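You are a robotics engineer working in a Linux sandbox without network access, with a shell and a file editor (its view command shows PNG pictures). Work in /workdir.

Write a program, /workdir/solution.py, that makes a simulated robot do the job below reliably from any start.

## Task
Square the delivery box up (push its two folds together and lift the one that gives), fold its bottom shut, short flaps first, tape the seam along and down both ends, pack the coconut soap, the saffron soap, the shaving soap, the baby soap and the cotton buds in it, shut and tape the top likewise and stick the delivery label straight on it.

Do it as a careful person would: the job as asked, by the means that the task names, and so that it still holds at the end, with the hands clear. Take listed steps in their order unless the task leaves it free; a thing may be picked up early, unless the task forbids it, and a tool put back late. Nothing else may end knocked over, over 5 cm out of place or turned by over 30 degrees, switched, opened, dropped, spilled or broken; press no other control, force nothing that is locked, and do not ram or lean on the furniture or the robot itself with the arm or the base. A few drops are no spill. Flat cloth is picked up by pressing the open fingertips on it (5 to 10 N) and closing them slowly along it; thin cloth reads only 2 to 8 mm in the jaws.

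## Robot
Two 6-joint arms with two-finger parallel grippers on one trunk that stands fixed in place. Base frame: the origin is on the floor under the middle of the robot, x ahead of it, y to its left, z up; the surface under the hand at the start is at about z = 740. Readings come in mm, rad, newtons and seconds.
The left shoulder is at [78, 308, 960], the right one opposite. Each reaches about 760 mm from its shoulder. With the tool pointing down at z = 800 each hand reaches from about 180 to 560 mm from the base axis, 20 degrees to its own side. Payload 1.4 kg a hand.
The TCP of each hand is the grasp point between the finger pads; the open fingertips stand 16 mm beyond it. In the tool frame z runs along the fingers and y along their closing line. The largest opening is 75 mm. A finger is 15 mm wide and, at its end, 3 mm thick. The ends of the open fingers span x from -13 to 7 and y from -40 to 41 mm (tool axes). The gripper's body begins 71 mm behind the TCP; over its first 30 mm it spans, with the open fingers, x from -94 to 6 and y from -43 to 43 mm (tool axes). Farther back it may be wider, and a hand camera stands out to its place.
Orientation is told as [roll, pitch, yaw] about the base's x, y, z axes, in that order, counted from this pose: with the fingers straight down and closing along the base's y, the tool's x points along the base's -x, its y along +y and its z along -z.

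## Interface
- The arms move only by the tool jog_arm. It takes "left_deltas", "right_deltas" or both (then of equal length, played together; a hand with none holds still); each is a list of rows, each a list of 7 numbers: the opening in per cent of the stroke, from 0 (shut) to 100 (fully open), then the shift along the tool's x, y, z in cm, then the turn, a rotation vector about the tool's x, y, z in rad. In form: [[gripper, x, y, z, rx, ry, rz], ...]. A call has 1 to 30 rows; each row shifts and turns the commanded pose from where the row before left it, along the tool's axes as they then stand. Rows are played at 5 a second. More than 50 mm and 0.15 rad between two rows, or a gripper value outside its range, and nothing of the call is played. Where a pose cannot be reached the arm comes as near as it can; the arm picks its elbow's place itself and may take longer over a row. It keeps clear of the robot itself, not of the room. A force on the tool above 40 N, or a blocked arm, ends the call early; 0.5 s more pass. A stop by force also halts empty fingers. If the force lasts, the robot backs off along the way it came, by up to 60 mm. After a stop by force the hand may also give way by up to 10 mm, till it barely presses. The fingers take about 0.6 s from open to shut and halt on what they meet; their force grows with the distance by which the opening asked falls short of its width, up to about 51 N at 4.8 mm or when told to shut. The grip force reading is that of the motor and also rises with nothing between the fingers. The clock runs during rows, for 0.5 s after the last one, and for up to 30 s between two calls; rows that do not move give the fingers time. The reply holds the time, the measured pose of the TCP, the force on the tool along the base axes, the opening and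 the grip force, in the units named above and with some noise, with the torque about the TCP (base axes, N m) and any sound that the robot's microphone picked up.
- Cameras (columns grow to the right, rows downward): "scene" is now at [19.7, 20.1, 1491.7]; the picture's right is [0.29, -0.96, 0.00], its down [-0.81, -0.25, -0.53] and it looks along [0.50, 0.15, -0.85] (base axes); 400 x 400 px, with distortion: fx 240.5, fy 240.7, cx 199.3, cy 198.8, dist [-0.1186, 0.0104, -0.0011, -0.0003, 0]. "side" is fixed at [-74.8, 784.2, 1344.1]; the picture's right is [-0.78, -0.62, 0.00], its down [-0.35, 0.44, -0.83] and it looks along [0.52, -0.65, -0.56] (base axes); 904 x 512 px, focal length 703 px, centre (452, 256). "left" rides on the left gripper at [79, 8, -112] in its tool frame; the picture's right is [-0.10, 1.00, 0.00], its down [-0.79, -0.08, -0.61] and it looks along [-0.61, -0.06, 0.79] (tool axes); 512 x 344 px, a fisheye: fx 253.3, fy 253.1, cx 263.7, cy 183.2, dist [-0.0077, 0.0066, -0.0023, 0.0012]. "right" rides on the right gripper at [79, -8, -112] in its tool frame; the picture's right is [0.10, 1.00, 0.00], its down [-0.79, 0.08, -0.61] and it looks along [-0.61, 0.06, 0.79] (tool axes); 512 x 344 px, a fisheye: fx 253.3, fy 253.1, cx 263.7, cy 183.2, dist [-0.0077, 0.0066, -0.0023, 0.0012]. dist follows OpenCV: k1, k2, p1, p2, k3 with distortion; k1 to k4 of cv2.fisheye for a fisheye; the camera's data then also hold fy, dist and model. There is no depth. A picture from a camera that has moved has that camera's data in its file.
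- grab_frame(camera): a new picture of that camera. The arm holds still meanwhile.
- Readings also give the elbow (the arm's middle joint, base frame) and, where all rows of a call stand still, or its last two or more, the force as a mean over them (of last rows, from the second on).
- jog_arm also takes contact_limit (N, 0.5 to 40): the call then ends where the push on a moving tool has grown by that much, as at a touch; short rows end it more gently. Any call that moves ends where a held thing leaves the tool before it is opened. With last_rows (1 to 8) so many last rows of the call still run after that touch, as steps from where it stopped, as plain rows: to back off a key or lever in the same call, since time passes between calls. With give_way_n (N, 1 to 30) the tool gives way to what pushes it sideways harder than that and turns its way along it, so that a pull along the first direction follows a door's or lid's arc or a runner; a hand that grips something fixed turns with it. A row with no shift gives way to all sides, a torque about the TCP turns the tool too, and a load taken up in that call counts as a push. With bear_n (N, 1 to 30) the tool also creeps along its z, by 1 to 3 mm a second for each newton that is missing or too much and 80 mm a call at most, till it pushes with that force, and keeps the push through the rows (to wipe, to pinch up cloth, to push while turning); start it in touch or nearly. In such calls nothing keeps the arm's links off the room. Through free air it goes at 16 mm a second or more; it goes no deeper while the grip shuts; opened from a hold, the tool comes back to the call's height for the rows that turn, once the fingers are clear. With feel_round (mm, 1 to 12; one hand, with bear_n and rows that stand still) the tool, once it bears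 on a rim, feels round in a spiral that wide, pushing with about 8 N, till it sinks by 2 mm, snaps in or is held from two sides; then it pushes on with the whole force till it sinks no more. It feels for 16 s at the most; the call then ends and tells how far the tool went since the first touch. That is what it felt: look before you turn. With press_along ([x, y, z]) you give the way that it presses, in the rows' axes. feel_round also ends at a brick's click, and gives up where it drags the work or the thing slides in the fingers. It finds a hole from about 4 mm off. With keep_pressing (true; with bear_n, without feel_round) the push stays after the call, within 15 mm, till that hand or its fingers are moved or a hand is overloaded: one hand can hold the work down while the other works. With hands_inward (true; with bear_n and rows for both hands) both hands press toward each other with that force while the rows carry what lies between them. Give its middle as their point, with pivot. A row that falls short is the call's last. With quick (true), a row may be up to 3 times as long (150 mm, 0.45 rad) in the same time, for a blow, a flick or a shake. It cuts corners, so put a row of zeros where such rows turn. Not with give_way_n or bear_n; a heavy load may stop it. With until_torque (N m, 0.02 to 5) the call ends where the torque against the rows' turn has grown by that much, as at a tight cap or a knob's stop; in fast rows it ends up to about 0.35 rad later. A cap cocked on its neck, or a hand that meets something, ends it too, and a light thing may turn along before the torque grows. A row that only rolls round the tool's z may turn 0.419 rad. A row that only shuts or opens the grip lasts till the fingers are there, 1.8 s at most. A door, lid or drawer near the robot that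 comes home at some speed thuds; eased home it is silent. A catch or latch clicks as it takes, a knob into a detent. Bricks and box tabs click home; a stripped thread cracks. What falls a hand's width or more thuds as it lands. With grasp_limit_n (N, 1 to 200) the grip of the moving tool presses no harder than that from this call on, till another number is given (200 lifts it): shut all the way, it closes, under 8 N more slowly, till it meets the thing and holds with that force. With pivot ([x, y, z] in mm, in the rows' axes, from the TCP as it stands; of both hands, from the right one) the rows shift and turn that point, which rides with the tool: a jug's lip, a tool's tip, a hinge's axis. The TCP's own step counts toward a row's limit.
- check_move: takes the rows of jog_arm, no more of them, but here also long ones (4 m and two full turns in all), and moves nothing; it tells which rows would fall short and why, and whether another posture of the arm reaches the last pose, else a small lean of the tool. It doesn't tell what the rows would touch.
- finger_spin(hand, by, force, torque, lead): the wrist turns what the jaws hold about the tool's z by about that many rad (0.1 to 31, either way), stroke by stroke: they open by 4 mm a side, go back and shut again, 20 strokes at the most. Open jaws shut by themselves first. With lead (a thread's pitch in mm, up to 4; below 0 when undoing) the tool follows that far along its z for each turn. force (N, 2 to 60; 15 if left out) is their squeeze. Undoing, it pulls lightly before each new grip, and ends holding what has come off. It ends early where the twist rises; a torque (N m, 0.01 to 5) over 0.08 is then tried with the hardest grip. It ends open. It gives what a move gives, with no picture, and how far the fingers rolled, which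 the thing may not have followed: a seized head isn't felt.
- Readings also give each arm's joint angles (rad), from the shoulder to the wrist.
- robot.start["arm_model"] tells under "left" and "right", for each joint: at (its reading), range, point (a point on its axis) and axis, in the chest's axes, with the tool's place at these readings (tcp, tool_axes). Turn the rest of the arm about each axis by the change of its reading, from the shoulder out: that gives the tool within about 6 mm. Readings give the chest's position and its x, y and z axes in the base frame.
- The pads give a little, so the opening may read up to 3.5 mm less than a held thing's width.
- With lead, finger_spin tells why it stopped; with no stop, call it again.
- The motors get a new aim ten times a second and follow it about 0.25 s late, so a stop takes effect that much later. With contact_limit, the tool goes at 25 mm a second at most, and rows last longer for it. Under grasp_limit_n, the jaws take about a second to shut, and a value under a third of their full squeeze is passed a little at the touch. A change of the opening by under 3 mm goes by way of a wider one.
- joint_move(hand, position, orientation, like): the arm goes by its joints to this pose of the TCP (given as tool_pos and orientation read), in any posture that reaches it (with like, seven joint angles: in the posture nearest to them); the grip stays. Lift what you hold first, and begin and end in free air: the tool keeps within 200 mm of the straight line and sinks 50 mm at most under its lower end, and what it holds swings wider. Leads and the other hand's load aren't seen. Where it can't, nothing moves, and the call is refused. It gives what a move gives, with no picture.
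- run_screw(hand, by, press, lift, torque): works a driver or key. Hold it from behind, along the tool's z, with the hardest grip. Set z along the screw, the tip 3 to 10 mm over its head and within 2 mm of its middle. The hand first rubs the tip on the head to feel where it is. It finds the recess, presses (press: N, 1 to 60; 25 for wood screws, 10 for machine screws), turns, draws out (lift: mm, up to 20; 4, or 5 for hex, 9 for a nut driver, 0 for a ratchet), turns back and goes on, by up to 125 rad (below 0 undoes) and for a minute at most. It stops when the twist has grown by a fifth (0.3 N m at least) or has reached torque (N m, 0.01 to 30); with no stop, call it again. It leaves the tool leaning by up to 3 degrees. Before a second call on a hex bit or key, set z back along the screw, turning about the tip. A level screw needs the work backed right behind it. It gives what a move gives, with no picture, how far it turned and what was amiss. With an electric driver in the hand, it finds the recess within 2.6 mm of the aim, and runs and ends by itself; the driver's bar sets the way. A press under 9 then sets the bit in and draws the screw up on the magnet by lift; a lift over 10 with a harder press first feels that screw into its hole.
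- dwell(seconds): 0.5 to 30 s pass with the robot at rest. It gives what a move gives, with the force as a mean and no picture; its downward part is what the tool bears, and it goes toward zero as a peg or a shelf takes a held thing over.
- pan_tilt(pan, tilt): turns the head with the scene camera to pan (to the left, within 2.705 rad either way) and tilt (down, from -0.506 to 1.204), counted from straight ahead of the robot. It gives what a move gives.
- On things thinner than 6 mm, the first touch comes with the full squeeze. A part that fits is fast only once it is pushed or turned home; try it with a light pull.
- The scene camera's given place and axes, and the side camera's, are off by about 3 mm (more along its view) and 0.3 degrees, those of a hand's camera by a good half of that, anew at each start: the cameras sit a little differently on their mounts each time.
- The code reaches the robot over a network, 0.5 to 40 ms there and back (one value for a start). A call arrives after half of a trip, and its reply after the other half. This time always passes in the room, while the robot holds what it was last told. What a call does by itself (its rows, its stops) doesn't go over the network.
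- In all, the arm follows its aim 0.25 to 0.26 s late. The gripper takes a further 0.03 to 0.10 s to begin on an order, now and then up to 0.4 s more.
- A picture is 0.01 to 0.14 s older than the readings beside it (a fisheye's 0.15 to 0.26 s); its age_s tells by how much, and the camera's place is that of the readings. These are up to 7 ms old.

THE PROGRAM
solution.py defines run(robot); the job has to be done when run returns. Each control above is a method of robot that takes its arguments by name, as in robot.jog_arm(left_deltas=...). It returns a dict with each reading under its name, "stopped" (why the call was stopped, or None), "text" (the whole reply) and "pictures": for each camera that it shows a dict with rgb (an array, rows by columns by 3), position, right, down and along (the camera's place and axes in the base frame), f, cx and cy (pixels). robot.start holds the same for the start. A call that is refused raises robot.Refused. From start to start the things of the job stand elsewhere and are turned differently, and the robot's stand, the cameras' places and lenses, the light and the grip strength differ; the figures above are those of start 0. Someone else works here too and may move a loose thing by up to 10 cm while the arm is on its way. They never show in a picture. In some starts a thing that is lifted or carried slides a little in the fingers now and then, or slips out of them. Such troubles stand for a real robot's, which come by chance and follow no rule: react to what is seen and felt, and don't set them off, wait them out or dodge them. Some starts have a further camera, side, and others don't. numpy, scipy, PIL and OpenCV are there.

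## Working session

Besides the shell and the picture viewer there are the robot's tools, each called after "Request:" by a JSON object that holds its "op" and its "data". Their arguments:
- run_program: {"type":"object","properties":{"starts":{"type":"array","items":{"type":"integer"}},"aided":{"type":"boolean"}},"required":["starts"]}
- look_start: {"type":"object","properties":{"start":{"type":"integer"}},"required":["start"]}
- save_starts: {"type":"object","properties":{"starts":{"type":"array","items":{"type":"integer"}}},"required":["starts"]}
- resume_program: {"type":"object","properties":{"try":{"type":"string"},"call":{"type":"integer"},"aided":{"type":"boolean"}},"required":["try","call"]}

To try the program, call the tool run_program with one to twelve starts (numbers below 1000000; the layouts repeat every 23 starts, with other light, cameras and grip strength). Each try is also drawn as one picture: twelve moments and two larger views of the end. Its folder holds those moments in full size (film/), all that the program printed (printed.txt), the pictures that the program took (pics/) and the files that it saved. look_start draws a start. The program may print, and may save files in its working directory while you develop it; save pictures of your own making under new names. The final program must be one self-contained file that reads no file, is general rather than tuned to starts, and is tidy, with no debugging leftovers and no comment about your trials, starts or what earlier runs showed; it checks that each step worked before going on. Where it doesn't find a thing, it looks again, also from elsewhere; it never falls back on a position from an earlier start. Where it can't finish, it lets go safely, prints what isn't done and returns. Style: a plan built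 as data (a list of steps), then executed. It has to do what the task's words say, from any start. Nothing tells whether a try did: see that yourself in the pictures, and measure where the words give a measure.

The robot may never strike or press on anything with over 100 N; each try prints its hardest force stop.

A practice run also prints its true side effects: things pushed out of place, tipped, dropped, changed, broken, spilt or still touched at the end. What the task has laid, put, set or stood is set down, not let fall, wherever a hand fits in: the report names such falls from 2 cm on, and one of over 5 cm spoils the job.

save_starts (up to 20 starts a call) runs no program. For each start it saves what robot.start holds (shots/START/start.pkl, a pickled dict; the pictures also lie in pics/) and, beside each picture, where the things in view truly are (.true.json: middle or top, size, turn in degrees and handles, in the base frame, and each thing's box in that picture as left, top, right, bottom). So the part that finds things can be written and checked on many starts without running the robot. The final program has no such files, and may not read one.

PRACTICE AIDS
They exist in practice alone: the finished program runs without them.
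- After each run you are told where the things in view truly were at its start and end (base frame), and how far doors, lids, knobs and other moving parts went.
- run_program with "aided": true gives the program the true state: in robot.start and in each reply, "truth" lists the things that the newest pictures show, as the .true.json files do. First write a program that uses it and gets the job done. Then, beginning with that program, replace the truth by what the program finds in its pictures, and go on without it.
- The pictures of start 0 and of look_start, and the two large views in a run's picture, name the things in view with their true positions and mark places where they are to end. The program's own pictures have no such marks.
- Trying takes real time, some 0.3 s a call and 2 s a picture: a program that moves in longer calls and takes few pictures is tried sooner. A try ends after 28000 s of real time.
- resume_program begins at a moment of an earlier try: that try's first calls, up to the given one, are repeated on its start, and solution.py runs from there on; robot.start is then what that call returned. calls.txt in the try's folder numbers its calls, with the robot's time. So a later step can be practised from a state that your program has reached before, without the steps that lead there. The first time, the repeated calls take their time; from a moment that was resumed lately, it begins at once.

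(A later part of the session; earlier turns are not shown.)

View /workdir/view/a.jpg

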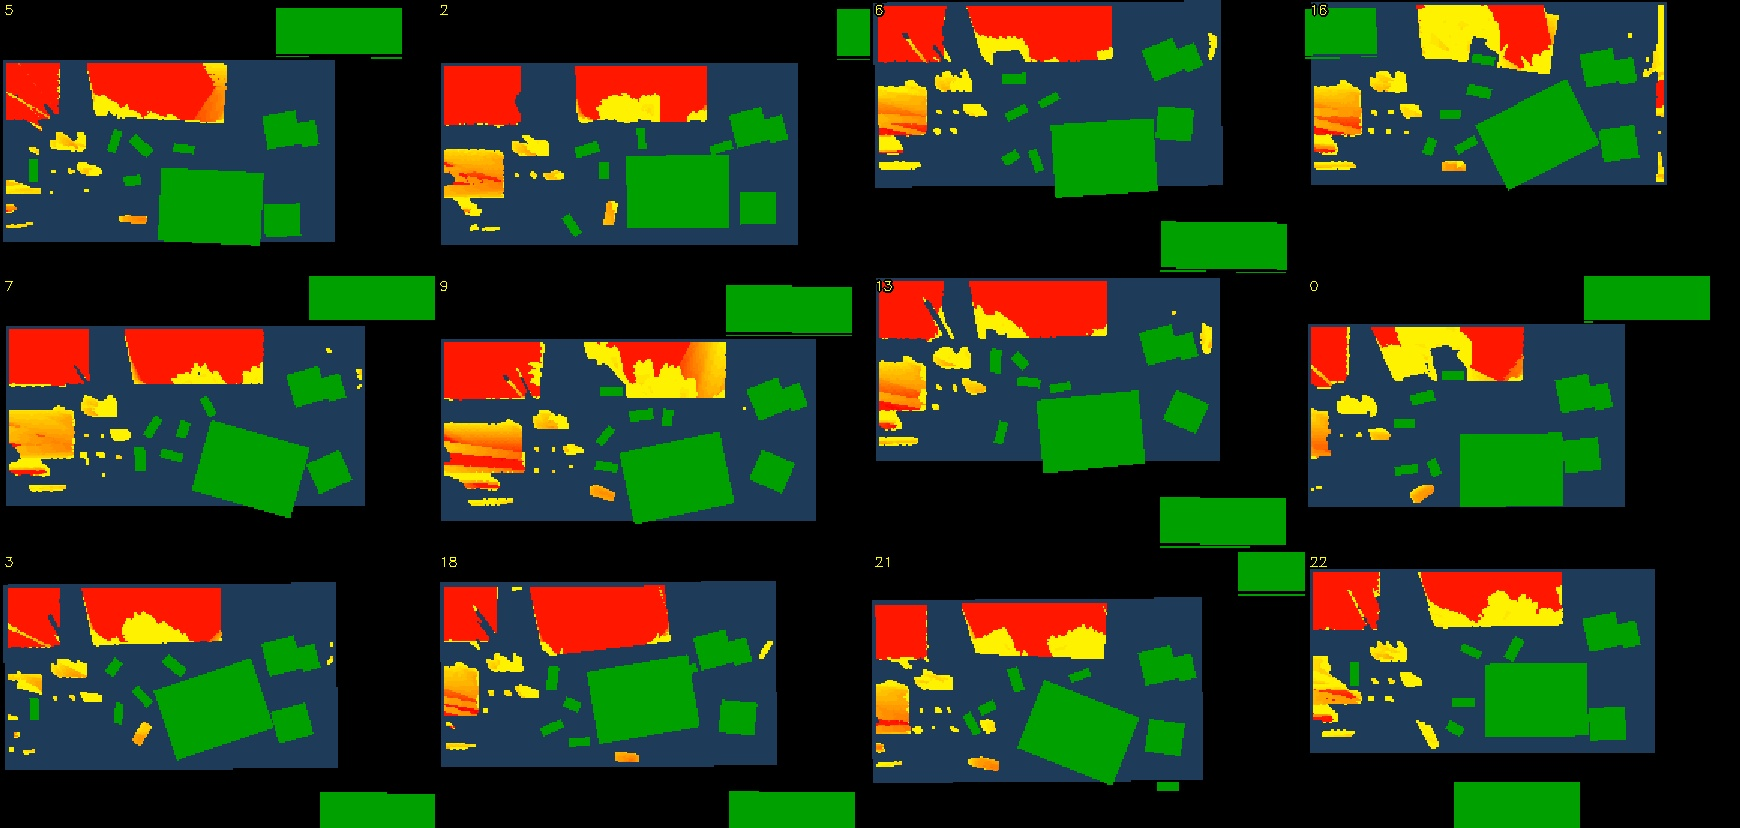

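```bash
cd /workdir; ls; ls src dev; wc -l src/*.py dev/*.py; cat src/a_geom.py
```

```text
dev
pics
runs
shots
solution.py
src
start0
view
dev:
__pycache__
cal1.pkl
cal1.py
cal2.py
cal3.py
cal4.py
cal5.py
ck_back.pkl
ck_dia.pkl
ck_down.pkl
ck_edge.pkl
ck_far.pkl
ck_far0.pkl
ck_flipped.pkl
ck_free.pkl
ck_gun.pkl
ck_gun2.pkl
ck_gun3.pkl
ck_gun4.pkl
ck_gunfar.pkl
ck_held.pkl
ck_hold.pkl
ck_jam.pkl
ck_jamy.pkl
ck_label.pkl
ck_laid.pkl
ck_long.pkl
ck_mid.pkl
ck_near.pkl
ck_near2.pkl
ck_short.pkl
ck_short0.pkl
ck_sq.pkl
ck_sq120.pkl
ck_sq150.pkl
ck_sq90.pkl
ck_sqL120.pkl
ck_stuck.pkl
ck_taped.pkl
ck_top.pkl
ck_tube.pkl
ck_up.pkl
ck_yaw.pkl
col.py
dry.py
exp_held.py
feas1.py
lay.py
layouts.pkl
mont.py
pr.sh
selfcol.pkl
sh.py
slots.py
sv.py
t1.py
t2.py
t3.py
t4.py
t5.py
t6.py
truth.py
x.py
y.py

src:
__pycache__
a_geom.py
b_model.py
c_body.py
d_rig.py
e_sight.py
f_things.py
   243 src/a_geom.py
   116 src/b_model.py
    63 src/c_body.py
   337 src/d_rig.py
   200 src/e_sight.py
   110 src/f_things.py
    49 dev/cal1.py
    27 dev/cal2.py
    33 dev/cal3.py
    35 dev/cal4.py
    32 dev/cal5.py
    30 dev/col.py
     3 dev/dry.py
    40 dev/exp_held.py
    34 dev/feas1.py
    16 dev/lay.py
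    15 dev/mont.py
     7 dev/sh.py
    29 dev/slots.py
    22 dev/sv.py
    21 dev/t1.py
    18 dev/t2.py
    43 dev/t3.py
    16 dev/t4.py
    25 dev/t5.py
    17 dev/t6.py
    12 dev/truth.py
   184 dev/x.py
   399 dev/y.py
  2176 total
import math

import cv2
import numpy as np
from scipy import ndimage
from scipy.optimize import least_squares
from scipy.spatial.distance import cdist
from scipy.spatial.transform import Rotation

# ----------------------------------------------------------------------------------------------
# Geometry (mm and rad; poses are 4 x 4 matrices in the base frame)
# ----------------------------------------------------------------------------------------------

X, Y, Z = np.eye(3)
DEG = math.pi / 180
TABLE = 740.0


def vec(*values):
    return np.array(values, float)


def unit(v):
    v = np.asarray(v, float)
    return v / np.linalg.norm(v)


def rot(axis, angle):
    return cv2.Rodrigues(np.asarray(axis, float) * angle)[0]


def rotvec(R):
    return Rotation.from_matrix(R[:3, :3]).as_rotvec()


def pose(p=(0, 0, 0), R=None):
    T = np.eye(4)
    T[:3, 3] = p
    if R is not None:
        T[:3, :3] = R
    return T


def inv(T):
    return pose(-T[:3, :3].T @ T[:3, 3], T[:3, :3].T)


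def apply(T, points):
    return np.asarray(points, float) @ T[:3, :3].T + T[:3, 3]


def shifted(T, by):
    return pose(T[:3, 3] + by, T[:3, :3])


def turn_about(point, axis, angle):
    R = rot(axis, angle)
    return pose(point - R @ point, R)


def blend(A, B, s):
    turn = rotvec(A[:3, :3].T @ B[:3, :3])
    return pose(A[:3, 3] + s * (B[:3, 3] - A[:3, 3]), A[:3, :3] @ rot(turn, s))


def apart(A, B):
    """Distance and angle between two poses."""
    return np.linalg.norm(A[:3, 3] - B[:3, 3]), np.linalg.norm(rotvec(A[:3, :3].T @ B[:3, :3]))


def wrap(angle, period=2 * math.pi):
    return (angle + period / 2) % period - period / 2


def heading(v):
    return math.atan2(v[1], v[0])


def level(angle):
    return vec(math.cos(angle), math.sin(angle), 0)


def flat_pose(x, y, yaw, z=TABLE):
    return pose((x, y, z), rot(Z, yaw))


def tool_axes(fingers, closing):
    """Tool orientation from the fingers' direction and, roughly, their closing line."""
    z = unit(fingers)
    x = unit(np.cross(closing, z))
    return np.column_stack([x, np.cross(z, x), z])


def aimed(yaw, lean, roll=0.0):
    """Tool that leans from straight down toward the heading yaw and is rolled about its fingers."""
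    return rot(Z, yaw) @ rot(Y, -lean) @ np.diag([-1.0, 1.0, -1.0]) @ rot(Z, roll)


# ----------------------------------------------------------------------------------------------
# Arm kinematics
# ----------------------------------------------------------------------------------------------

SIDE = {"left": 1, "right": -1}
JOINT_AXES = (Z, Y, Y, Y, Z, X)
JOINT_ZERO = vec(0, 0, math.pi / 2, 0, 0, 0)
LINKS = (vec(20, 0, 0), vec(0, 0, 264), vec(245, 0, 60), vec(74, 0, 0), vec(0, 0, 0), vec(166.3, 0, -44))
TOOL_IN_WRIST = np.column_stack([-Z, Y, X])
JOINT_LOW = vec(-2.58, -1.535, 0.035, -1.535, -1.535, -2.059)
JOINT_HIGH = vec(2.58, 2.059, 3.054, 1.535, 1.535, 2.059)


def arm_base(hand):
    return vec(60, 300 * SIDE[hand], 960)


def joints_from_reading(hand, a):
    s = SIDE[hand]
    return vec(-s * a[0], a[1], a[3], a[4], s * (a[5] - math.pi / 2), -s * a[6])


def joints_as_reading(hand, q):
    s = SIDE[hand]
    return [float(a) for a in (-s * q[0], q[1], 0, q[2], q[3], s * q[4] + math.pi / 2, -s * q[5])]


def chain(hand, q):
    """Tool pose, and each joint's point, axis and link orientation."""
    p, R, points, axes, frames = arm_base(hand), np.eye(3), [], [], []
    for axis, angle, link in zip(JOINT_AXES, q - JOINT_ZERO, LINKS):
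        points.append(p)
        axes.append(R @ axis)
        R = R @ rot(axis, angle)
        frames.append(R)
        p = p + R @ link
    return pose(p, R @ TOOL_IN_WRIST), np.array(points), np.array(axes), frames


def forward(hand, q):
    return chain(hand, q)[0]


def jacobian(hand, q):
    T, points, axes, _ = chain(hand, q)
    return np.vstack([np.cross(axes, T[:3, 3] - points).T, axes.T])


def inverse(hand, T):
    """Joint angles for a tool pose, and their least margin to a limit (below 0: out of reach)."""
    R = T[:3, :3] @ TOOL_IN_WRIST.T
    wrist = T[:3, 3] - R @ LINKS[5] - arm_base(hand)
    q1 = heading(wrist)
    M = rot(Z, -q1) @ R
    pitch = math.atan2(-M[2, 0], M[0, 0])
    q5 = math.asin(max(-1.0, min(1.0, M[1, 0])))
    q6 = math.atan2(-M[1, 2], M[1, 1])
    out = math.hypot(wrist[0], wrist[1]) - LINKS[0][0] - LINKS[3][0] * math.cos(pitch)
    up = wrist[2] + LINKS[3][0] * math.sin(pitch)
    upper, fore, span = LINKS[1][2], math.hypot(LINKS[2][0], LINKS[2][2]), math.hypot(out, up)
    bend = math.acos(max(-1.0, min(1.0, (span ** 2 - upper ** 2 - fore ** 2) / (2 * upper * fore))))
    q2 = math.atan2(out, up) - math.atan2(fore * math.sin(bend), upper + fore * math.cos(bend))
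    q3 = bend + math.atan2(LINKS[2][2], LINKS[2][0])
    q = vec(q1, q2, q3, wrap(pitch - q2 - q3 + math.pi / 2), q5, q6)
    margin = min((q - JOINT_LOW).min(), (JOINT_HIGH - q).min(), (upper + fore - 3 - span) / 100)
    return q, margin


# ----------------------------------------------------------------------------------------------
# Cameras
# ----------------------------------------------------------------------------------------------

class View:
    """A picture with its lens and its camera's pose."""

    def __init__(self, data):
        self.rgb = np.asarray(data["rgb"])
        self.height, self.width = self.rgb.shape[:2]
        axes = np.column_stack([data["right"], data["down"], data["along"]])
        self.pose = pose(data["position"], Rotation.from_matrix(axes).as_matrix())
        self.focal = vec(data["f"], data.get("fy", data["f"]))
        self.centre = vec(data["cx"], data["cy"])
        self.model = data.get("model", "pinhole")
        self.dist = np.asarray(data.get("dist", np.zeros(5)), float)
        self.hidden = None

    def _distort(self, x, y):
        k1, k2, p1, p2, k3 = self.dist
        r2 = x * x + y * y
        gain = 1 + r2 * (k1 + r2 * (k2 + r2 * k3))
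        return (x * gain + 2 * p1 * x * y + p2 * (r2 + 2 * x * x),
                y * gain + p1 * (r2 + 2 * y * y) + 2 * p2 * x * y)

    def _fisheye_gain(self, angle):
        a2 = angle * angle
        return 1 + a2 * (self.dist[0] + a2 * (self.dist[1] + a2 * (self.dist[2] + a2 * self.dist[3])))

    def pixels(self, local):
        """Pixels of points given in the camera's own frame."""
        x, y, z = local[..., 0], local[..., 1], local[..., 2]
        if self.model == "fisheye":
            r = np.maximum(np.hypot(x, y), 1e-9)
            angle = np.minimum(np.arctan2(r, z), 1.8)
            scale = angle * self._fisheye_gain(angle) / r
            u, v = x * scale, y * scale
        else:
            z = np.maximum(z, 1e-3)
            u, v = self._distort(np.clip(x / z, -3, 3), np.clip(y / z, -3, 3))
        return np.stack([u, v], -1) * self.focal + self.centre

    def project(self, points):
        return self.pixels(apply(inv(self.pose), points))

    def local_rays(self, pixels):
        n = (np.asarray(pixels, float) - self.centre) / self.focal
        u, v = n[..., 0], n[..., 1]
        if self.model == "fisheye":
            r = np.maximum(np.hypot(u, v), 1e-9)
            angle = r
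            for _ in range(5):
                angle = r / self._fisheye_gain(angle)
            return np.stack([u / r * np.sin(angle), v / r * np.sin(angle), np.cos(angle)], -1)
        x, y = u, v
        for _ in range(15):
            du, dv = self._distort(x, y)
            x, y = x + u - du, y + v - dv
        rays = np.stack([x, y, np.ones_like(x)], -1)
        return rays / np.linalg.norm(rays, axis=-1, keepdims=True)

    def rays(self, pixels):
        return self.local_rays(pixels) @ self.pose[:3, :3].T

    def on_level(self, pixels, z):
        """Where the pixels' rays meet the level plane at height z."""
        rays, eye = self.rays(pixels), self.pose[:3, 3]
        return eye + rays * ((z - eye[2]) / np.minimum(rays[..., 2:], -1e-6))

    def usable(self, pixels, border=3):
        u, v = pixels[..., 0], pixels[..., 1]
        ok = (u >= border) & (v >= border) & (u < self.width - 1 - border) & (v < self.height - 1 - border)
        if self.model == "fisheye":
            ok &= np.hypot(u - self.centre[0], v - self.centre[1]) < 1.03 * self.focal[0]
        if self.hidden is not None:
            ok &= ~self.hidden[np.where(ok, v, 0).astype(int), np.where(ok, u, 0).astype(int)]
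        return ok
```

```bash
cd /workdir; cat src/b_model.py src/c_body.py
```

```text
from a_geom import *

# ----------------------------------------------------------------------------------------------
# Shapes made of blocks: a block is a pair of its middle's pose and its half sizes
# ----------------------------------------------------------------------------------------------

CARD = 3.6
LENGTH, WIDTH = 200.0, 140.0
HALF_HEIGHT = {"front": 50.6, "right": 47.0, "back": 50.6, "left": 47.0}
FLAP = 71.3
WALLS = ("front", "right", "back", "left")
FLAT = 2.2 * DEG


def block(T, low, high):
    low, high = vec(*low), vec(*high)
    return T @ pose((low + high) / 2), np.abs(high - low) / 2


def placed(T, blocks):
    return [(T @ middle, half) for middle, half in blocks]


def disc(T, radius, low, high):
    side = radius * math.tan(math.pi / 12)
    return [block(T @ pose(R=rot(Z, k * math.pi / 6)), (-radius, -side, low), (radius, side, high)) for k in range(6)]


def lattice(blocks, spacing=15.0):
    """Points that fill the blocks."""
    return np.vstack([apply(T, np.stack(np.meshgrid(*[np.linspace(-h, h, int(2 * h / spacing) + 2) for h in half]), -1))
                     .reshape(-1, 3) for T, half in blocks])


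def wall_frames(corner):
    """Each wall's inner face (x along it, y inward, z toward the top) about the box's middle."""
    along, across = X * LENGTH / 2, level(corner) * WIDTH / 2
    return {"front": pose(-across), "right": pose(along, rot(Z, corner)),
            "back": pose(across, rot(Z, math.pi)), "left": pose(-along, rot(Z, corner + math.pi))}


def carton(T, corner=90 * DEG, flaps=None):
    """Blocks of the box at pose T; flaps maps (wall, +1 top or -1 bottom) to the inward fold."""
    blocks = {}
    for name, frame in wall_frames(corner).items():
        half, high = (LENGTH if name in ("front", "back") else WIDTH) / 2, HALF_HEIGHT[name]
        blocks[name] = block(T @ frame, (-half - 1, -CARD, -high), (half + 1, 0, high))
        for end in (1, -1):
            fold = (flaps or {}).get((name, end), 0.0)
            hinge = T @ frame @ pose((0, -CARD / 2, end * high), rot(X, -end * fold))
            blocks[name, end] = block(hinge, (2.3 - half, -CARD / 2, 0), (half - 2.3, CARD / 2, end * FLAP))
    return blocks


def ray_depths(blocks, eye, rays):
    """How far along each ray the nearest block is met (infinite where none is)."""
    nearest = np.full(rays.shape[:-1], np.inf)
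    for T, half in blocks:
        origin = (eye - T[:3, 3]) @ T[:3, :3]
        slope = 1 / (rays @ T[:3, :3] + 1e-12)
        a, b = (-half - origin) * slope, (half - origin) * slope
        enter, leave = np.minimum(a, b).max(-1), np.maximum(a, b).min(-1)
        nearest = np.where((enter < leave) & (enter > 0) & (enter < nearest), enter, nearest)
    return nearest


def sample(image, pixels):
    """The image's values at fractional pixels, for an array of any shape."""
    flat = pixels.reshape(-1, 2).astype(np.float32)
    count = len(flat)
    flat = np.pad(flat, ((0, 1000 - count % 1000), (0, 0))).reshape(-1, 1000, 2)
    values = cv2.remap(image, flat, None, cv2.INTER_LINEAR, borderMode=cv2.BORDER_REPLICATE)
    return values.reshape((-1,) + image.shape[2:])[:count].reshape(pixels.shape[:-1] + image.shape[2:])


class Outline:
    """Points on the visible rims of a shape, each tied to its block, with outward normals in the picture."""

    def __init__(self, view, blocks, screens=(), spacing=7.0):
        eye, owner, local, tangent = view.pose[:3, 3], [], [], []
        for index, (T, half) in enumerate(blocks):
            seen = (eye - T[:3, 3]) @ T[:3, :3]
            for a, b, c in ((0, 1, 2), (1, 2, 0), (2, 0, 1)):
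                count = int(2 * half[a] / spacing)
                for sb, sc in ((1, 1), (1, -1), (-1, 1), (-1, -1)):
                    if count and (sb * seen[b] > half[b]) != (sc * seen[c] > half[c]):
                        points = np.zeros((count, 3))
                        points[:, a] = (np.arange(count) + 0.5) * 2 / count - 1
                        points[:, b], points[:, c] = sb, sc
                        owner += [index] * count
                        local += list(points)
                        tangent += [T[:3, a]] * count
        self.owner, self.local = np.array(owner, int), np.reshape(local, (-1, 3))
        points = self.points(blocks)
        self.pixels = view.project(points)
        along = view.project(points + np.reshape(tangent, (-1, 3))) - self.pixels
        scale = np.linalg.norm(along, axis=1)
        self.normals = np.column_stack([along[:, 1], -along[:, 0]]) / np.maximum(scale, 1e-9)[:, None]
        inward = view.project(self.points(blocks, 0.99)) - self.pixels
        self.normals *= np.where((inward * self.normals).sum(1) > 0, -1, 1)[:, None]
        depth = np.linalg.norm(points - eye, axis=1)
        free = ray_depths(list(blocks) + list(screens), eye, (points - eye) / depth[:, None]) > depth - 0.5
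        self.behind = ray_depths(blocks, eye, view.rays(self.pixels + 1.0 * self.normals)) - depth
        self.outer = np.isinf(self.behind)
        for out in (2.5, 4.0, 6.0):
            self.outer &= np.isinf(ray_depths(blocks, eye, view.rays(self.pixels + out * self.normals)))
        self.keep(free & view.usable(self.pixels) & (scale * spacing > 1.0))

    def points(self, blocks, shrink=1.0):
        poses, halves = np.array([b[0] for b in blocks])[self.owner], np.array([b[1] for b in blocks])[self.owner]
        return np.einsum("nij,nj->ni", poses[:, :3, :3], self.local * halves * shrink) + poses[:, :3, 3]

    def keep(self, chosen):
        for name in ("owner", "local", "pixels", "normals", "behind", "outer"):
            setattr(self, name, getattr(self, name)[chosen])
        return self
from b_model import *

# ----------------------------------------------------------------------------------------------
# The arm as a set of balls, for keeping clear of things
# ----------------------------------------------------------------------------------------------


def beads(start, end, count):
    return np.linspace(start, end, count)


ARM_BALLS = {
    1: beads((0, 0, 60, 42), (0, 0, 264, 46), 5),
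    2: beads((30, 0, 55, 42), (215, 0, 60, 34), 6),
    3: np.array([(0, 14, 0, 36), (0, -14, 0, 36), (35, 0, 55, 32), (74, 0, 48, 36), (74, 0, 70, 36)]),
}
HAND_BALLS = np.vstack([
    beads((-44, 0, -118, 35), (-44, 0, -175, 36), 3),
    *[beads((x, -31, -86, 16), (x, 31, -86, 16), 4) for x in (-81, -56, -32, -7)],
    beads((0, 0, -130, 10), (60, 0, -124, 10), 4), (83, 0, -121, 25),
])
FINGER_BALLS = np.vstack([
    (-4, 0, 13, 3), (4, 0, 13, 3), (3, 1, 5, 4), (-7, 1, 5, 4), beads((2, 2, -4, 5), (-12, 2, -4, 5), 2),
    beads((1, 3, -15, 6), (-18, 3, -15, 6), 3), beads((0, 5, -28, 7), (-28, 5, -28, 7), 3),
    beads((-2, 8, -42, 9), (-41, 8, -42, 9), 3), beads((-5, 14, -59, 13), (-78, 14, -64, 13), 4),
])


def turns(axis, angles):
    K = np.cross(np.eye(3), axis)
    return np.eye(3) + np.sin(angles)[:, None, None] * K + (1 - np.cos(angles))[:, None, None] * (K @ K)


def hand_balls(gap, carried=None):
    """Balls of the gripper in the tool frame, the fingers first."""
    finger = FINGER_BALLS + (0, gap / 2, 0, 0)
    return np.vstack([finger, finger * (1, -1, 1, 1), HAND_BALLS] + ([] if carried is None else [carried]))


def arm_balls(hand, postures, tool_balls):
    """Centres (posture, ball, 3) and radii of the tool's and the links' balls."""
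    angles = np.atleast_2d(postures) - JOINT_ZERO
    p, R = np.tile(arm_base(hand), (len(angles), 1)), np.eye(3)
    centres = []
    for joint, (axis, link) in enumerate(zip(JOINT_AXES, LINKS)):
        R = R @ turns(axis, angles[:, joint])
        if joint in ARM_BALLS:
            centres.append(p[:, None] + ARM_BALLS[joint][:, :3] @ R.transpose(0, 2, 1))
        p = p + R @ link
    centres.insert(0, p[:, None] + tool_balls[:, :3] @ (R @ TOOL_IN_WRIST).transpose(0, 2, 1))
    return np.concatenate(centres, 1), np.concatenate([tool_balls[:, 3]] + [b[:, 3] for b in ARM_BALLS.values()])


def block_distance(blocks, points):
    """Signed distance from each point to the nearest block."""
    nearest = np.full(points.shape[:-1], np.inf)
    for T, half in blocks:
        out = np.abs((points - T[:3, 3]) @ T[:3, :3]) - half
        beyond = np.maximum(out, 0)
        distance = np.sqrt(np.einsum("...i,...i", beyond, beyond))
        inside = np.maximum(np.maximum(out[..., 0], out[..., 1]), out[..., 2])
        nearest = np.minimum(nearest, distance + np.minimum(inside, 0))
    return nearest
```

```bash
cd /workdir; cat src/d_rig.py
```

```text
from c_body import *

# ----------------------------------------------------------------------------------------------
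# Moving the soft arms
# ----------------------------------------------------------------------------------------------

TIP = vec(0, 0, 16)
STROKE = 75.0
SOFTNESS = 1 / vec(90, 90, 90, 10, 10, 9)
UNREAD_FLEX = vec(0.11, 0.11, 0.11, 0.035, 0.035, 0.035)
FRICTION = vec(0.6, 0.6, 0.6, 0.06, 0.06, 0.06)
MOST_TRIM = vec(9, 9, 9, 3, 3, 2)
TALLEST = 185.0
FIXED = {
    "table": [block(np.eye(4), (0, -1500, 500), (1500, 1500, TABLE))],
    "trunk": [block(np.eye(4), (-90, -448, 830), (190, 448, 897)), block(np.eye(4), (-90, -50, 890), (15, 50, 1560))],
}


class Trouble(Exception):
    """A step did not go as it should."""


class Stopped(Trouble):
    """A move ended early."""


class Aim:
    """Where the tool is truly to be, and the force with which its point `at` is to push there."""

    trim = np.zeros(6)

    def __init__(self, T, push=(0, 0, 0), at=TIP, trim=trim):
        self.pose, self.push, self.at, self.trim = T, np.asarray(push, float), at, trim

    def toward(self, other, s):
        return Aim(blend(self.pose, other.pose, s), self.push + s * (other.push - self.push),
                   other.at if other.push.any() else self.at, self.trim + s * (other.trim - self.trim))


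def tip_at(point, R, push=(0, 0, 0)):
    return Aim(pose(point, R) @ pose(-TIP), push)


def droop(posture):
    """How far the hand's own weight bends the wrist beyond what its motors read."""
    pitch = posture[1] + posture[2] + posture[3] - math.pi / 2
    sideways = math.sin(pitch) * math.sin(posture[4])
    return vec(0, 0, 0, 0.42 * math.tanh(3 * math.cos(pitch)), -0.27 * math.tanh(3 * sideways), 0) * DEG


class Arm:
    """One arm: its errors, its load and what it was last told."""

    def __init__(self, hand, reply):
        self.hand = hand
        self.zeros, self.stand, self.camera_seat = np.zeros(6), np.eye(4), np.eye(4)
        self.weight, self.weight_at, self.carried = 0.0, np.zeros(3), None
        self.read(reply)
        self.command, self.opening, self.aim = self.reading, self.gap, Aim(self.reading)

    def read(self, reply):
        turn = Rotation.from_euler("xyz", reply[self.hand + "_orientation"]).as_matrix()
        self.reading = pose(reply[self.hand + "_tool_pos"], turn @ np.diag([-1.0, 1.0, -1.0]))
        self.gap = min(STROKE, max(0.0, reply[self.hand + "_finger_gap"]))
        self.angles = joints_from_reading(self.hand, reply[self.hand + "_joint angles"])

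    def carry(self, weight=0.0, at=(0, 0, 0), balls=None):
        self.weight, self.weight_at, self.carried = weight, vec(*at), balls

    def body(self, postures, gap=None, bare=False):
        balls = hand_balls(max(self.gap, self.opening) if gap is None else gap, None if bare else self.carried)
        centres, radii = arm_balls(self.hand, postures, balls)
        return apply(self.stand, centres), radii

    def posture_for(self, T):
        posture, margin = inverse(self.hand, inv(self.stand) @ T)
        return posture - droop(posture), margin

    def pose_for(self, posture):
        return self.stand @ forward(self.hand, posture + droop(posture))

    def lag(self):
        return inverse(self.hand, self.command)[0] - inverse(self.hand, self.reading)[0]

    def posture(self):
        return inverse(self.hand, self.reading)[0] + self.zeros - UNREAD_FLEX * self.lag()

    def tool(self):
        return self.pose_for(self.posture())

    def tip(self):
        return apply(self.tool(), TIP)

    def levers(self, posture, at):
        """Joint torques for each newton along the base axes at a point of the tool."""
        T, points, axes, _ = chain(self.hand, posture)
        return np.cross(axes, apply(T, at) - points) / 1000

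    def order(self, aim):
        """The command that brings the tool to the aim."""
        posture, margin = self.posture_for(aim.pose)
        if margin < -0.03:
            raise Trouble(f"the {self.hand} hand cannot reach {aim.pose[:3, 3].round()}")
        torque = aim.trim.copy()
        if aim.push.any():
            torque += self.levers(posture, aim.at) @ aim.push
        if self.weight:
            torque += self.levers(posture, self.weight_at)[:, 2] * self.weight
        told = posture - self.zeros + SOFTNESS * (1 + UNREAD_FLEX) * torque
        return forward(self.hand, np.clip(told, COMMAND_LOW, COMMAND_HIGH))

    def torques(self):
        """What the joints bear beyond the load, from how far they give way."""
        return self.lag() / SOFTNESS - self.levers(self.posture(), self.weight_at)[:, 2] * self.weight

    def push(self, at=TIP, along=None):
        """The likeliest force with which the tool pushes, mainly along a direction where one is known."""
        spread = 900 * np.eye(3) if along is None else 900 * np.outer(along, along) + 0.5 * np.eye(3)
        levers = self.levers(self.posture(), at)
        return spread @ levers.T @ np.linalg.solve(levers @ spread @ levers.T + np.diag(FRICTION ** 2), self.torques())

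    def trimmed(self, aim):
        """The aim, with the torques added that now hold the tool off its course."""
        trim, pressing = self.torques(), aim if aim.push.any() else self.aim
        if pressing.push.any():
            along = unit(pressing.push)
            trim = trim - self.levers(self.posture(), pressing.at) @ along * (self.push(pressing.at, along) @ along)
        return Aim(aim.pose, aim.push, aim.at, trim / max(1, np.abs(trim / MOST_TRIM).max()))


COMMAND_LOW = np.maximum(JOINT_LOW + 0.004, vec(-9, -9, 0.3, -9, -9, -9))
COMMAND_HIGH = JOINT_HIGH - 0.004


class Rig:
    """The robot, with moves that keep clear of the known things."""

    def __init__(self, robot):
        self.robot = robot
        self.arms = {hand: Arm(hand, robot.start) for hand in SIDE}
        self.things = dict(FIXED)
        self.clutter = lambda points: points[..., 2] - (TABLE + TALLEST)
        self.random = np.random.default_rng(0)

    def call(self, control, **arguments):
        reply = getattr(self.robot, control)(**arguments)
        if "t" in reply:
            for arm in self.arms.values():
                arm.read(reply)
        return reply

    def wait(self, seconds):
        self.call("dwell", seconds=seconds)

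    def play(self, tracks, **options):
        """Plays, for each hand, a list of (aim, command) pairs, one to a row."""
        count = max(len(track) for track in tracks.values())
        for first in range(0, count, 30):
            rows = {}
            for hand, track in tracks.items():
                arm, rows[hand + "_deltas"] = self.arms[hand], []
                for index in range(first, min(count, first + 30)):
                    arm.aim, command = track[min(index, len(track) - 1)]
                    change, arm.command = inv(arm.command) @ command, command
                    row = np.r_[100 * arm.opening / STROKE, change[:3, 3] / 10, rotvec(change)]
                    rows[hand + "_deltas"].append(row.tolist())
            reply = self.call("jog_arm", **rows, **options)
            if reply["stopped"] or "out of reach" in reply["text"]:
                for hand in tracks:
                    arm = self.arms[hand]
                    arm.command = arm.reading
                    arm.aim = Aim(arm.tool())
                raise Stopped(reply["stopped"] or "a hand could not go all the way")

    def follow(self, step=10.0, turn=0.1, **ways):
        """Both hands go straight from aim to aim, in step with each other."""
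        ways = {hand: [a if isinstance(a, Aim) else Aim(a) for a in (way if isinstance(way, list) else [way])]
                for hand, way in ways.items()}
        tracks = {hand: [(self.arms[hand].aim, self.arms[hand].command)] for hand in ways}
        for index in range(max(len(way) for way in ways.values())):
            legs = {hand: (tracks[hand][-1][0], way[min(index, len(way) - 1)]) for hand, way in ways.items()}
            rows = 1.0
            for hand, (start, end) in legs.items():
                far, wide = apart(start.pose, end.pose)
                told_far, told_wide = apart(tracks[hand][-1][1], self.arms[hand].order(end))
                rows = max(rows, far / step, wide / turn, told_far / max(step, 15), told_wide / 0.12)
            rows = math.ceil(rows - 0.05)
            for row in range(1, rows + 1):
                self._add_row(tracks, {hand: start.toward(end, row / rows) for hand, (start, end) in legs.items()})
        self.play({hand: track[1:] for hand, track in tracks.items()})

    def feel(self, step=6.0, **aims):
        """One short move that makes up for whatever held the hands back before it."""
        aims = {hand: aim if isinstance(aim, Aim) else Aim(aim) for hand, aim in aims.items()}
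        self.follow(step, **{hand: self.arms[hand].trimmed(aim) for hand, aim in aims.items()})

    def _add_row(self, tracks, aims):
        orders = {hand: (tracks[hand][-1][1], self.arms[hand].order(aim)) for hand, aim in aims.items()}
        parts = int(max((vec(*apart(*pair)) / (48, 0.145)).max() for pair in orders.values())) + 1
        for hand, (before, after) in orders.items():
            tracks[hand] += [(aims[hand], blend(before, after, (part + 1) / parts)) for part in range(parts)]

    def grip(self, limit=None, **gaps):
        for hand, gap in gaps.items():
            self.arms[hand].opening = gap
        options = {} if limit is None else {"grasp_limit_n": limit}
        self.play({hand: [(self.arms[hand].aim, self.arms[hand].command)] for hand in gaps}, **options)

    def blocks(self, without=()):
        return [b for name, blocks in self.things.items() if name not in without for b in blocks]

    def other(self, hand):
        return self.arms["left" if hand == "right" else "right"]

    def room(self, hand, postures, blocks, beside=None, gap=None, touched=()):
        """Clearance of each ball in each posture; the fingers alone may meet the touched blocks."""
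        centres, radii = self.arms[hand].body(postures, gap)
        room = np.minimum(block_distance(blocks, centres), self.clutter(centres))
        if touched:
            rest = slice(2 * len(FINGER_BALLS), None)
            room[:, rest] = np.minimum(room[:, rest], block_distance(touched, centres[:, rest]) + 10)
        if beside is not None:
            distances = cdist(centres.reshape(-1, 3), beside[0].reshape(-1, 3)) - beside[1]
            room = np.minimum(room, distances.min(1).reshape(room.shape) - 10)
        return room - radii

    def ease(self, hand, poses, blocks, gap=None, beside=None, floor=-np.inf, touched=()):
        """How comfortably the poses are reached: the least of clearance (mm) and joint margin (0.01 rad)."""
        solved = []
        for T in poses:
            solved.append(self.arms[hand].posture_for(T.pose if isinstance(T, Aim) else T))
            if 100 * solved[-1][1] <= floor:
                return 100 * solved[-1][1]
        postures, margins = zip(*solved)
        return min(100 * min(margins), self.room(hand, np.array(postures), blocks, beside, gap, touched).min())

    def route(self, hand, goal, beside, margin=18.0):
        """Postures that lead to the goal clear of everything."""
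        arm, blocks = self.arms[hand], self.blocks()
        ends = np.array([arm.posture_for(arm.aim.pose)[0], goal])
        end_room, end_centres = self.room(hand, ends, blocks, beside), arm.body(ends)[0]

        def free(a, b):
            postures = np.linspace(a, b, int(np.abs((b - a) * JOINT_SWEEP).sum() / 14) + 2)
            for some in (postures[2::5], postures):
                if len(some):
                    gone = np.linalg.norm(arm.body(some)[0][:, None] - end_centres, axis=-1)
                    needed = np.minimum(margin, (end_room - 3 + 0.12 * gone).min(1))
                    if (self.room(hand, some, blocks, beside) < needed).any():
                        return False
            return True

        path = self._search(*ends, free)
        if path is None:
            raise Trouble(f"no free way for the {hand} arm")
        for _ in range(25 if len(path) > 2 else 0):
            first, last = sorted(self.random.uniform(0, len(path) - 1, 2))
            a, b = (path[int(s)] + s % 1 * (path[int(s) + 1] - path[int(s)]) for s in (first, last))
            if int(first) < int(last) and free(a, b):
                path = path[:int(first) + 1] + [a, b] + path[int(last) + 1:]
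        return path

    def _search(self, start, goal, free):
        """Grows a tree of postures from either end till the two join."""
        if free(start, goal):
            return [start, goal]
        trees = [[[start]], [[goal]]]
        for attempt in range(1500):
            tree, facing = trees[attempt % 2], trees[1 - attempt % 2]
            spread = vec(0.4, 0.5, 0.5, 0.6, 0.5, 0.6) * self.random.uniform(0.2, 1 + attempt / 300)
            target = start + self.random.uniform() * (goal - start) + spread * self.random.normal(size=6)
            target = np.clip(target, COMMAND_LOW + 0.12, COMMAND_HIGH - 0.12)
            branch = min(tree, key=lambda path: np.linalg.norm((path[-1] - target) * JOINT_SWEEP))
            far = np.linalg.norm((branch[-1] - target) * JOINT_SWEEP)
            target = branch[-1] + (target - branch[-1]) * min(1, self.random.uniform(40, 250) / far)
            if free(branch[-1], target):
                tree.append(branch + [target])
                nearest = min(facing, key=lambda path: np.linalg.norm((path[-1] - target) * JOINT_SWEEP))
                if free(target, nearest[-1]):
                    return (tree[-1] + nearest[::-1])[::1 - 2 * (attempt % 2)]
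        return None

    def travel(self, step=40.0, **goals):
        """Takes the hands to their goals through free air, both at once where their ways are apart."""
        standing = {hand: arm.posture() for hand, arm in self.arms.items()}
        paths = {}
        for hand, goal in goals.items():
            arm, other = self.arms[hand], self.other(hand)
            posture, margin = arm.posture_for(goal.pose if isinstance(goal, Aim) else goal)
            if margin < -0.03:
                raise Trouble(f"the {hand} hand cannot reach its goal")
            paths[hand] = self._paced(arm, self.route(hand, posture, other.body(standing[other.hand])), step)
            standing[hand] = posture
        groups = [[hand] for hand in paths]
        if len(paths) == 2:
            rows = np.arange(max(len(path) for path in paths.values()))
            (a, ra), (b, rb) = (self.arms[h].body(p[np.minimum(rows, len(p) - 1)]) for h, p in paths.items())
            if min((cdist(p, q) - ra[:, None] - rb).min() for p, q in zip(a, b)) > 50:
                groups = [list(paths)]
        for group in groups:
            self.follow(48, 0.145, **{hand: [self.arms[hand].pose_for(q) for q in paths[hand]] for hand in group})

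    @staticmethod
    def _paced(arm, path, step):
        """One posture for each row along the path, with a gentle start and end."""
        fine = np.vstack([np.linspace(a, b, 12, endpoint=False) for a, b in zip(path, path[1:])] + [path[-1]])
        poses = [arm.pose_for(q) for q in fine]
        costs = [max(vec(*apart(a, b)) / (step, 0.12 * step / 40)) for a, b in zip(poses, poses[1:])]
        costs = np.r_[0, np.cumsum(np.maximum(costs, np.abs(np.diff(fine, axis=0)).max(1) / 0.2))]
        speeds = np.r_[0.5, np.ones(math.ceil(max(0, costs[-1] - 1.4))), 0.6, 0.3]
        marks = np.cumsum(speeds) / speeds.sum() * costs[-1]
        return np.column_stack([np.interp(marks, costs, joint) for joint in fine.T])


JOINT_SWEEP = vec(450, 450, 400, 250, 180, 100)


def best_choice(score, low, high, seeds=(), tries=400, enough=np.inf):
    """The values between low and high that score best: a random search that narrows round the leaders."""
    random, low, high = np.random.default_rng(0), vec(*low), vec(*high)
    leaders = []
    for attempt in range(tries):
        if attempt < len(seeds):
            values = np.clip(seeds[attempt], low, high)
        elif attempt < tries // 4:
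            values = random.uniform(low, high)
        else:
            left = 1 - attempt / tries
            parent = leaders[int(random.uniform() * left * len(leaders))][1]
            spread = (high - low) * (0.03 + 0.25 * left) * random.uniform(0.2, 1)
            values = np.clip(parent + spread * random.normal(size=len(low)) * (random.uniform(size=len(low)) < 0.6), low, high)
        floor = leaders[-1][0] if len(leaders) == 8 else -np.inf
        leaders = sorted(leaders + [(score(values, floor), values)], key=lambda leader: -leader[0])[:8]
        if leaders[0][0] >= enough:
            break
    return leaders[0]
```

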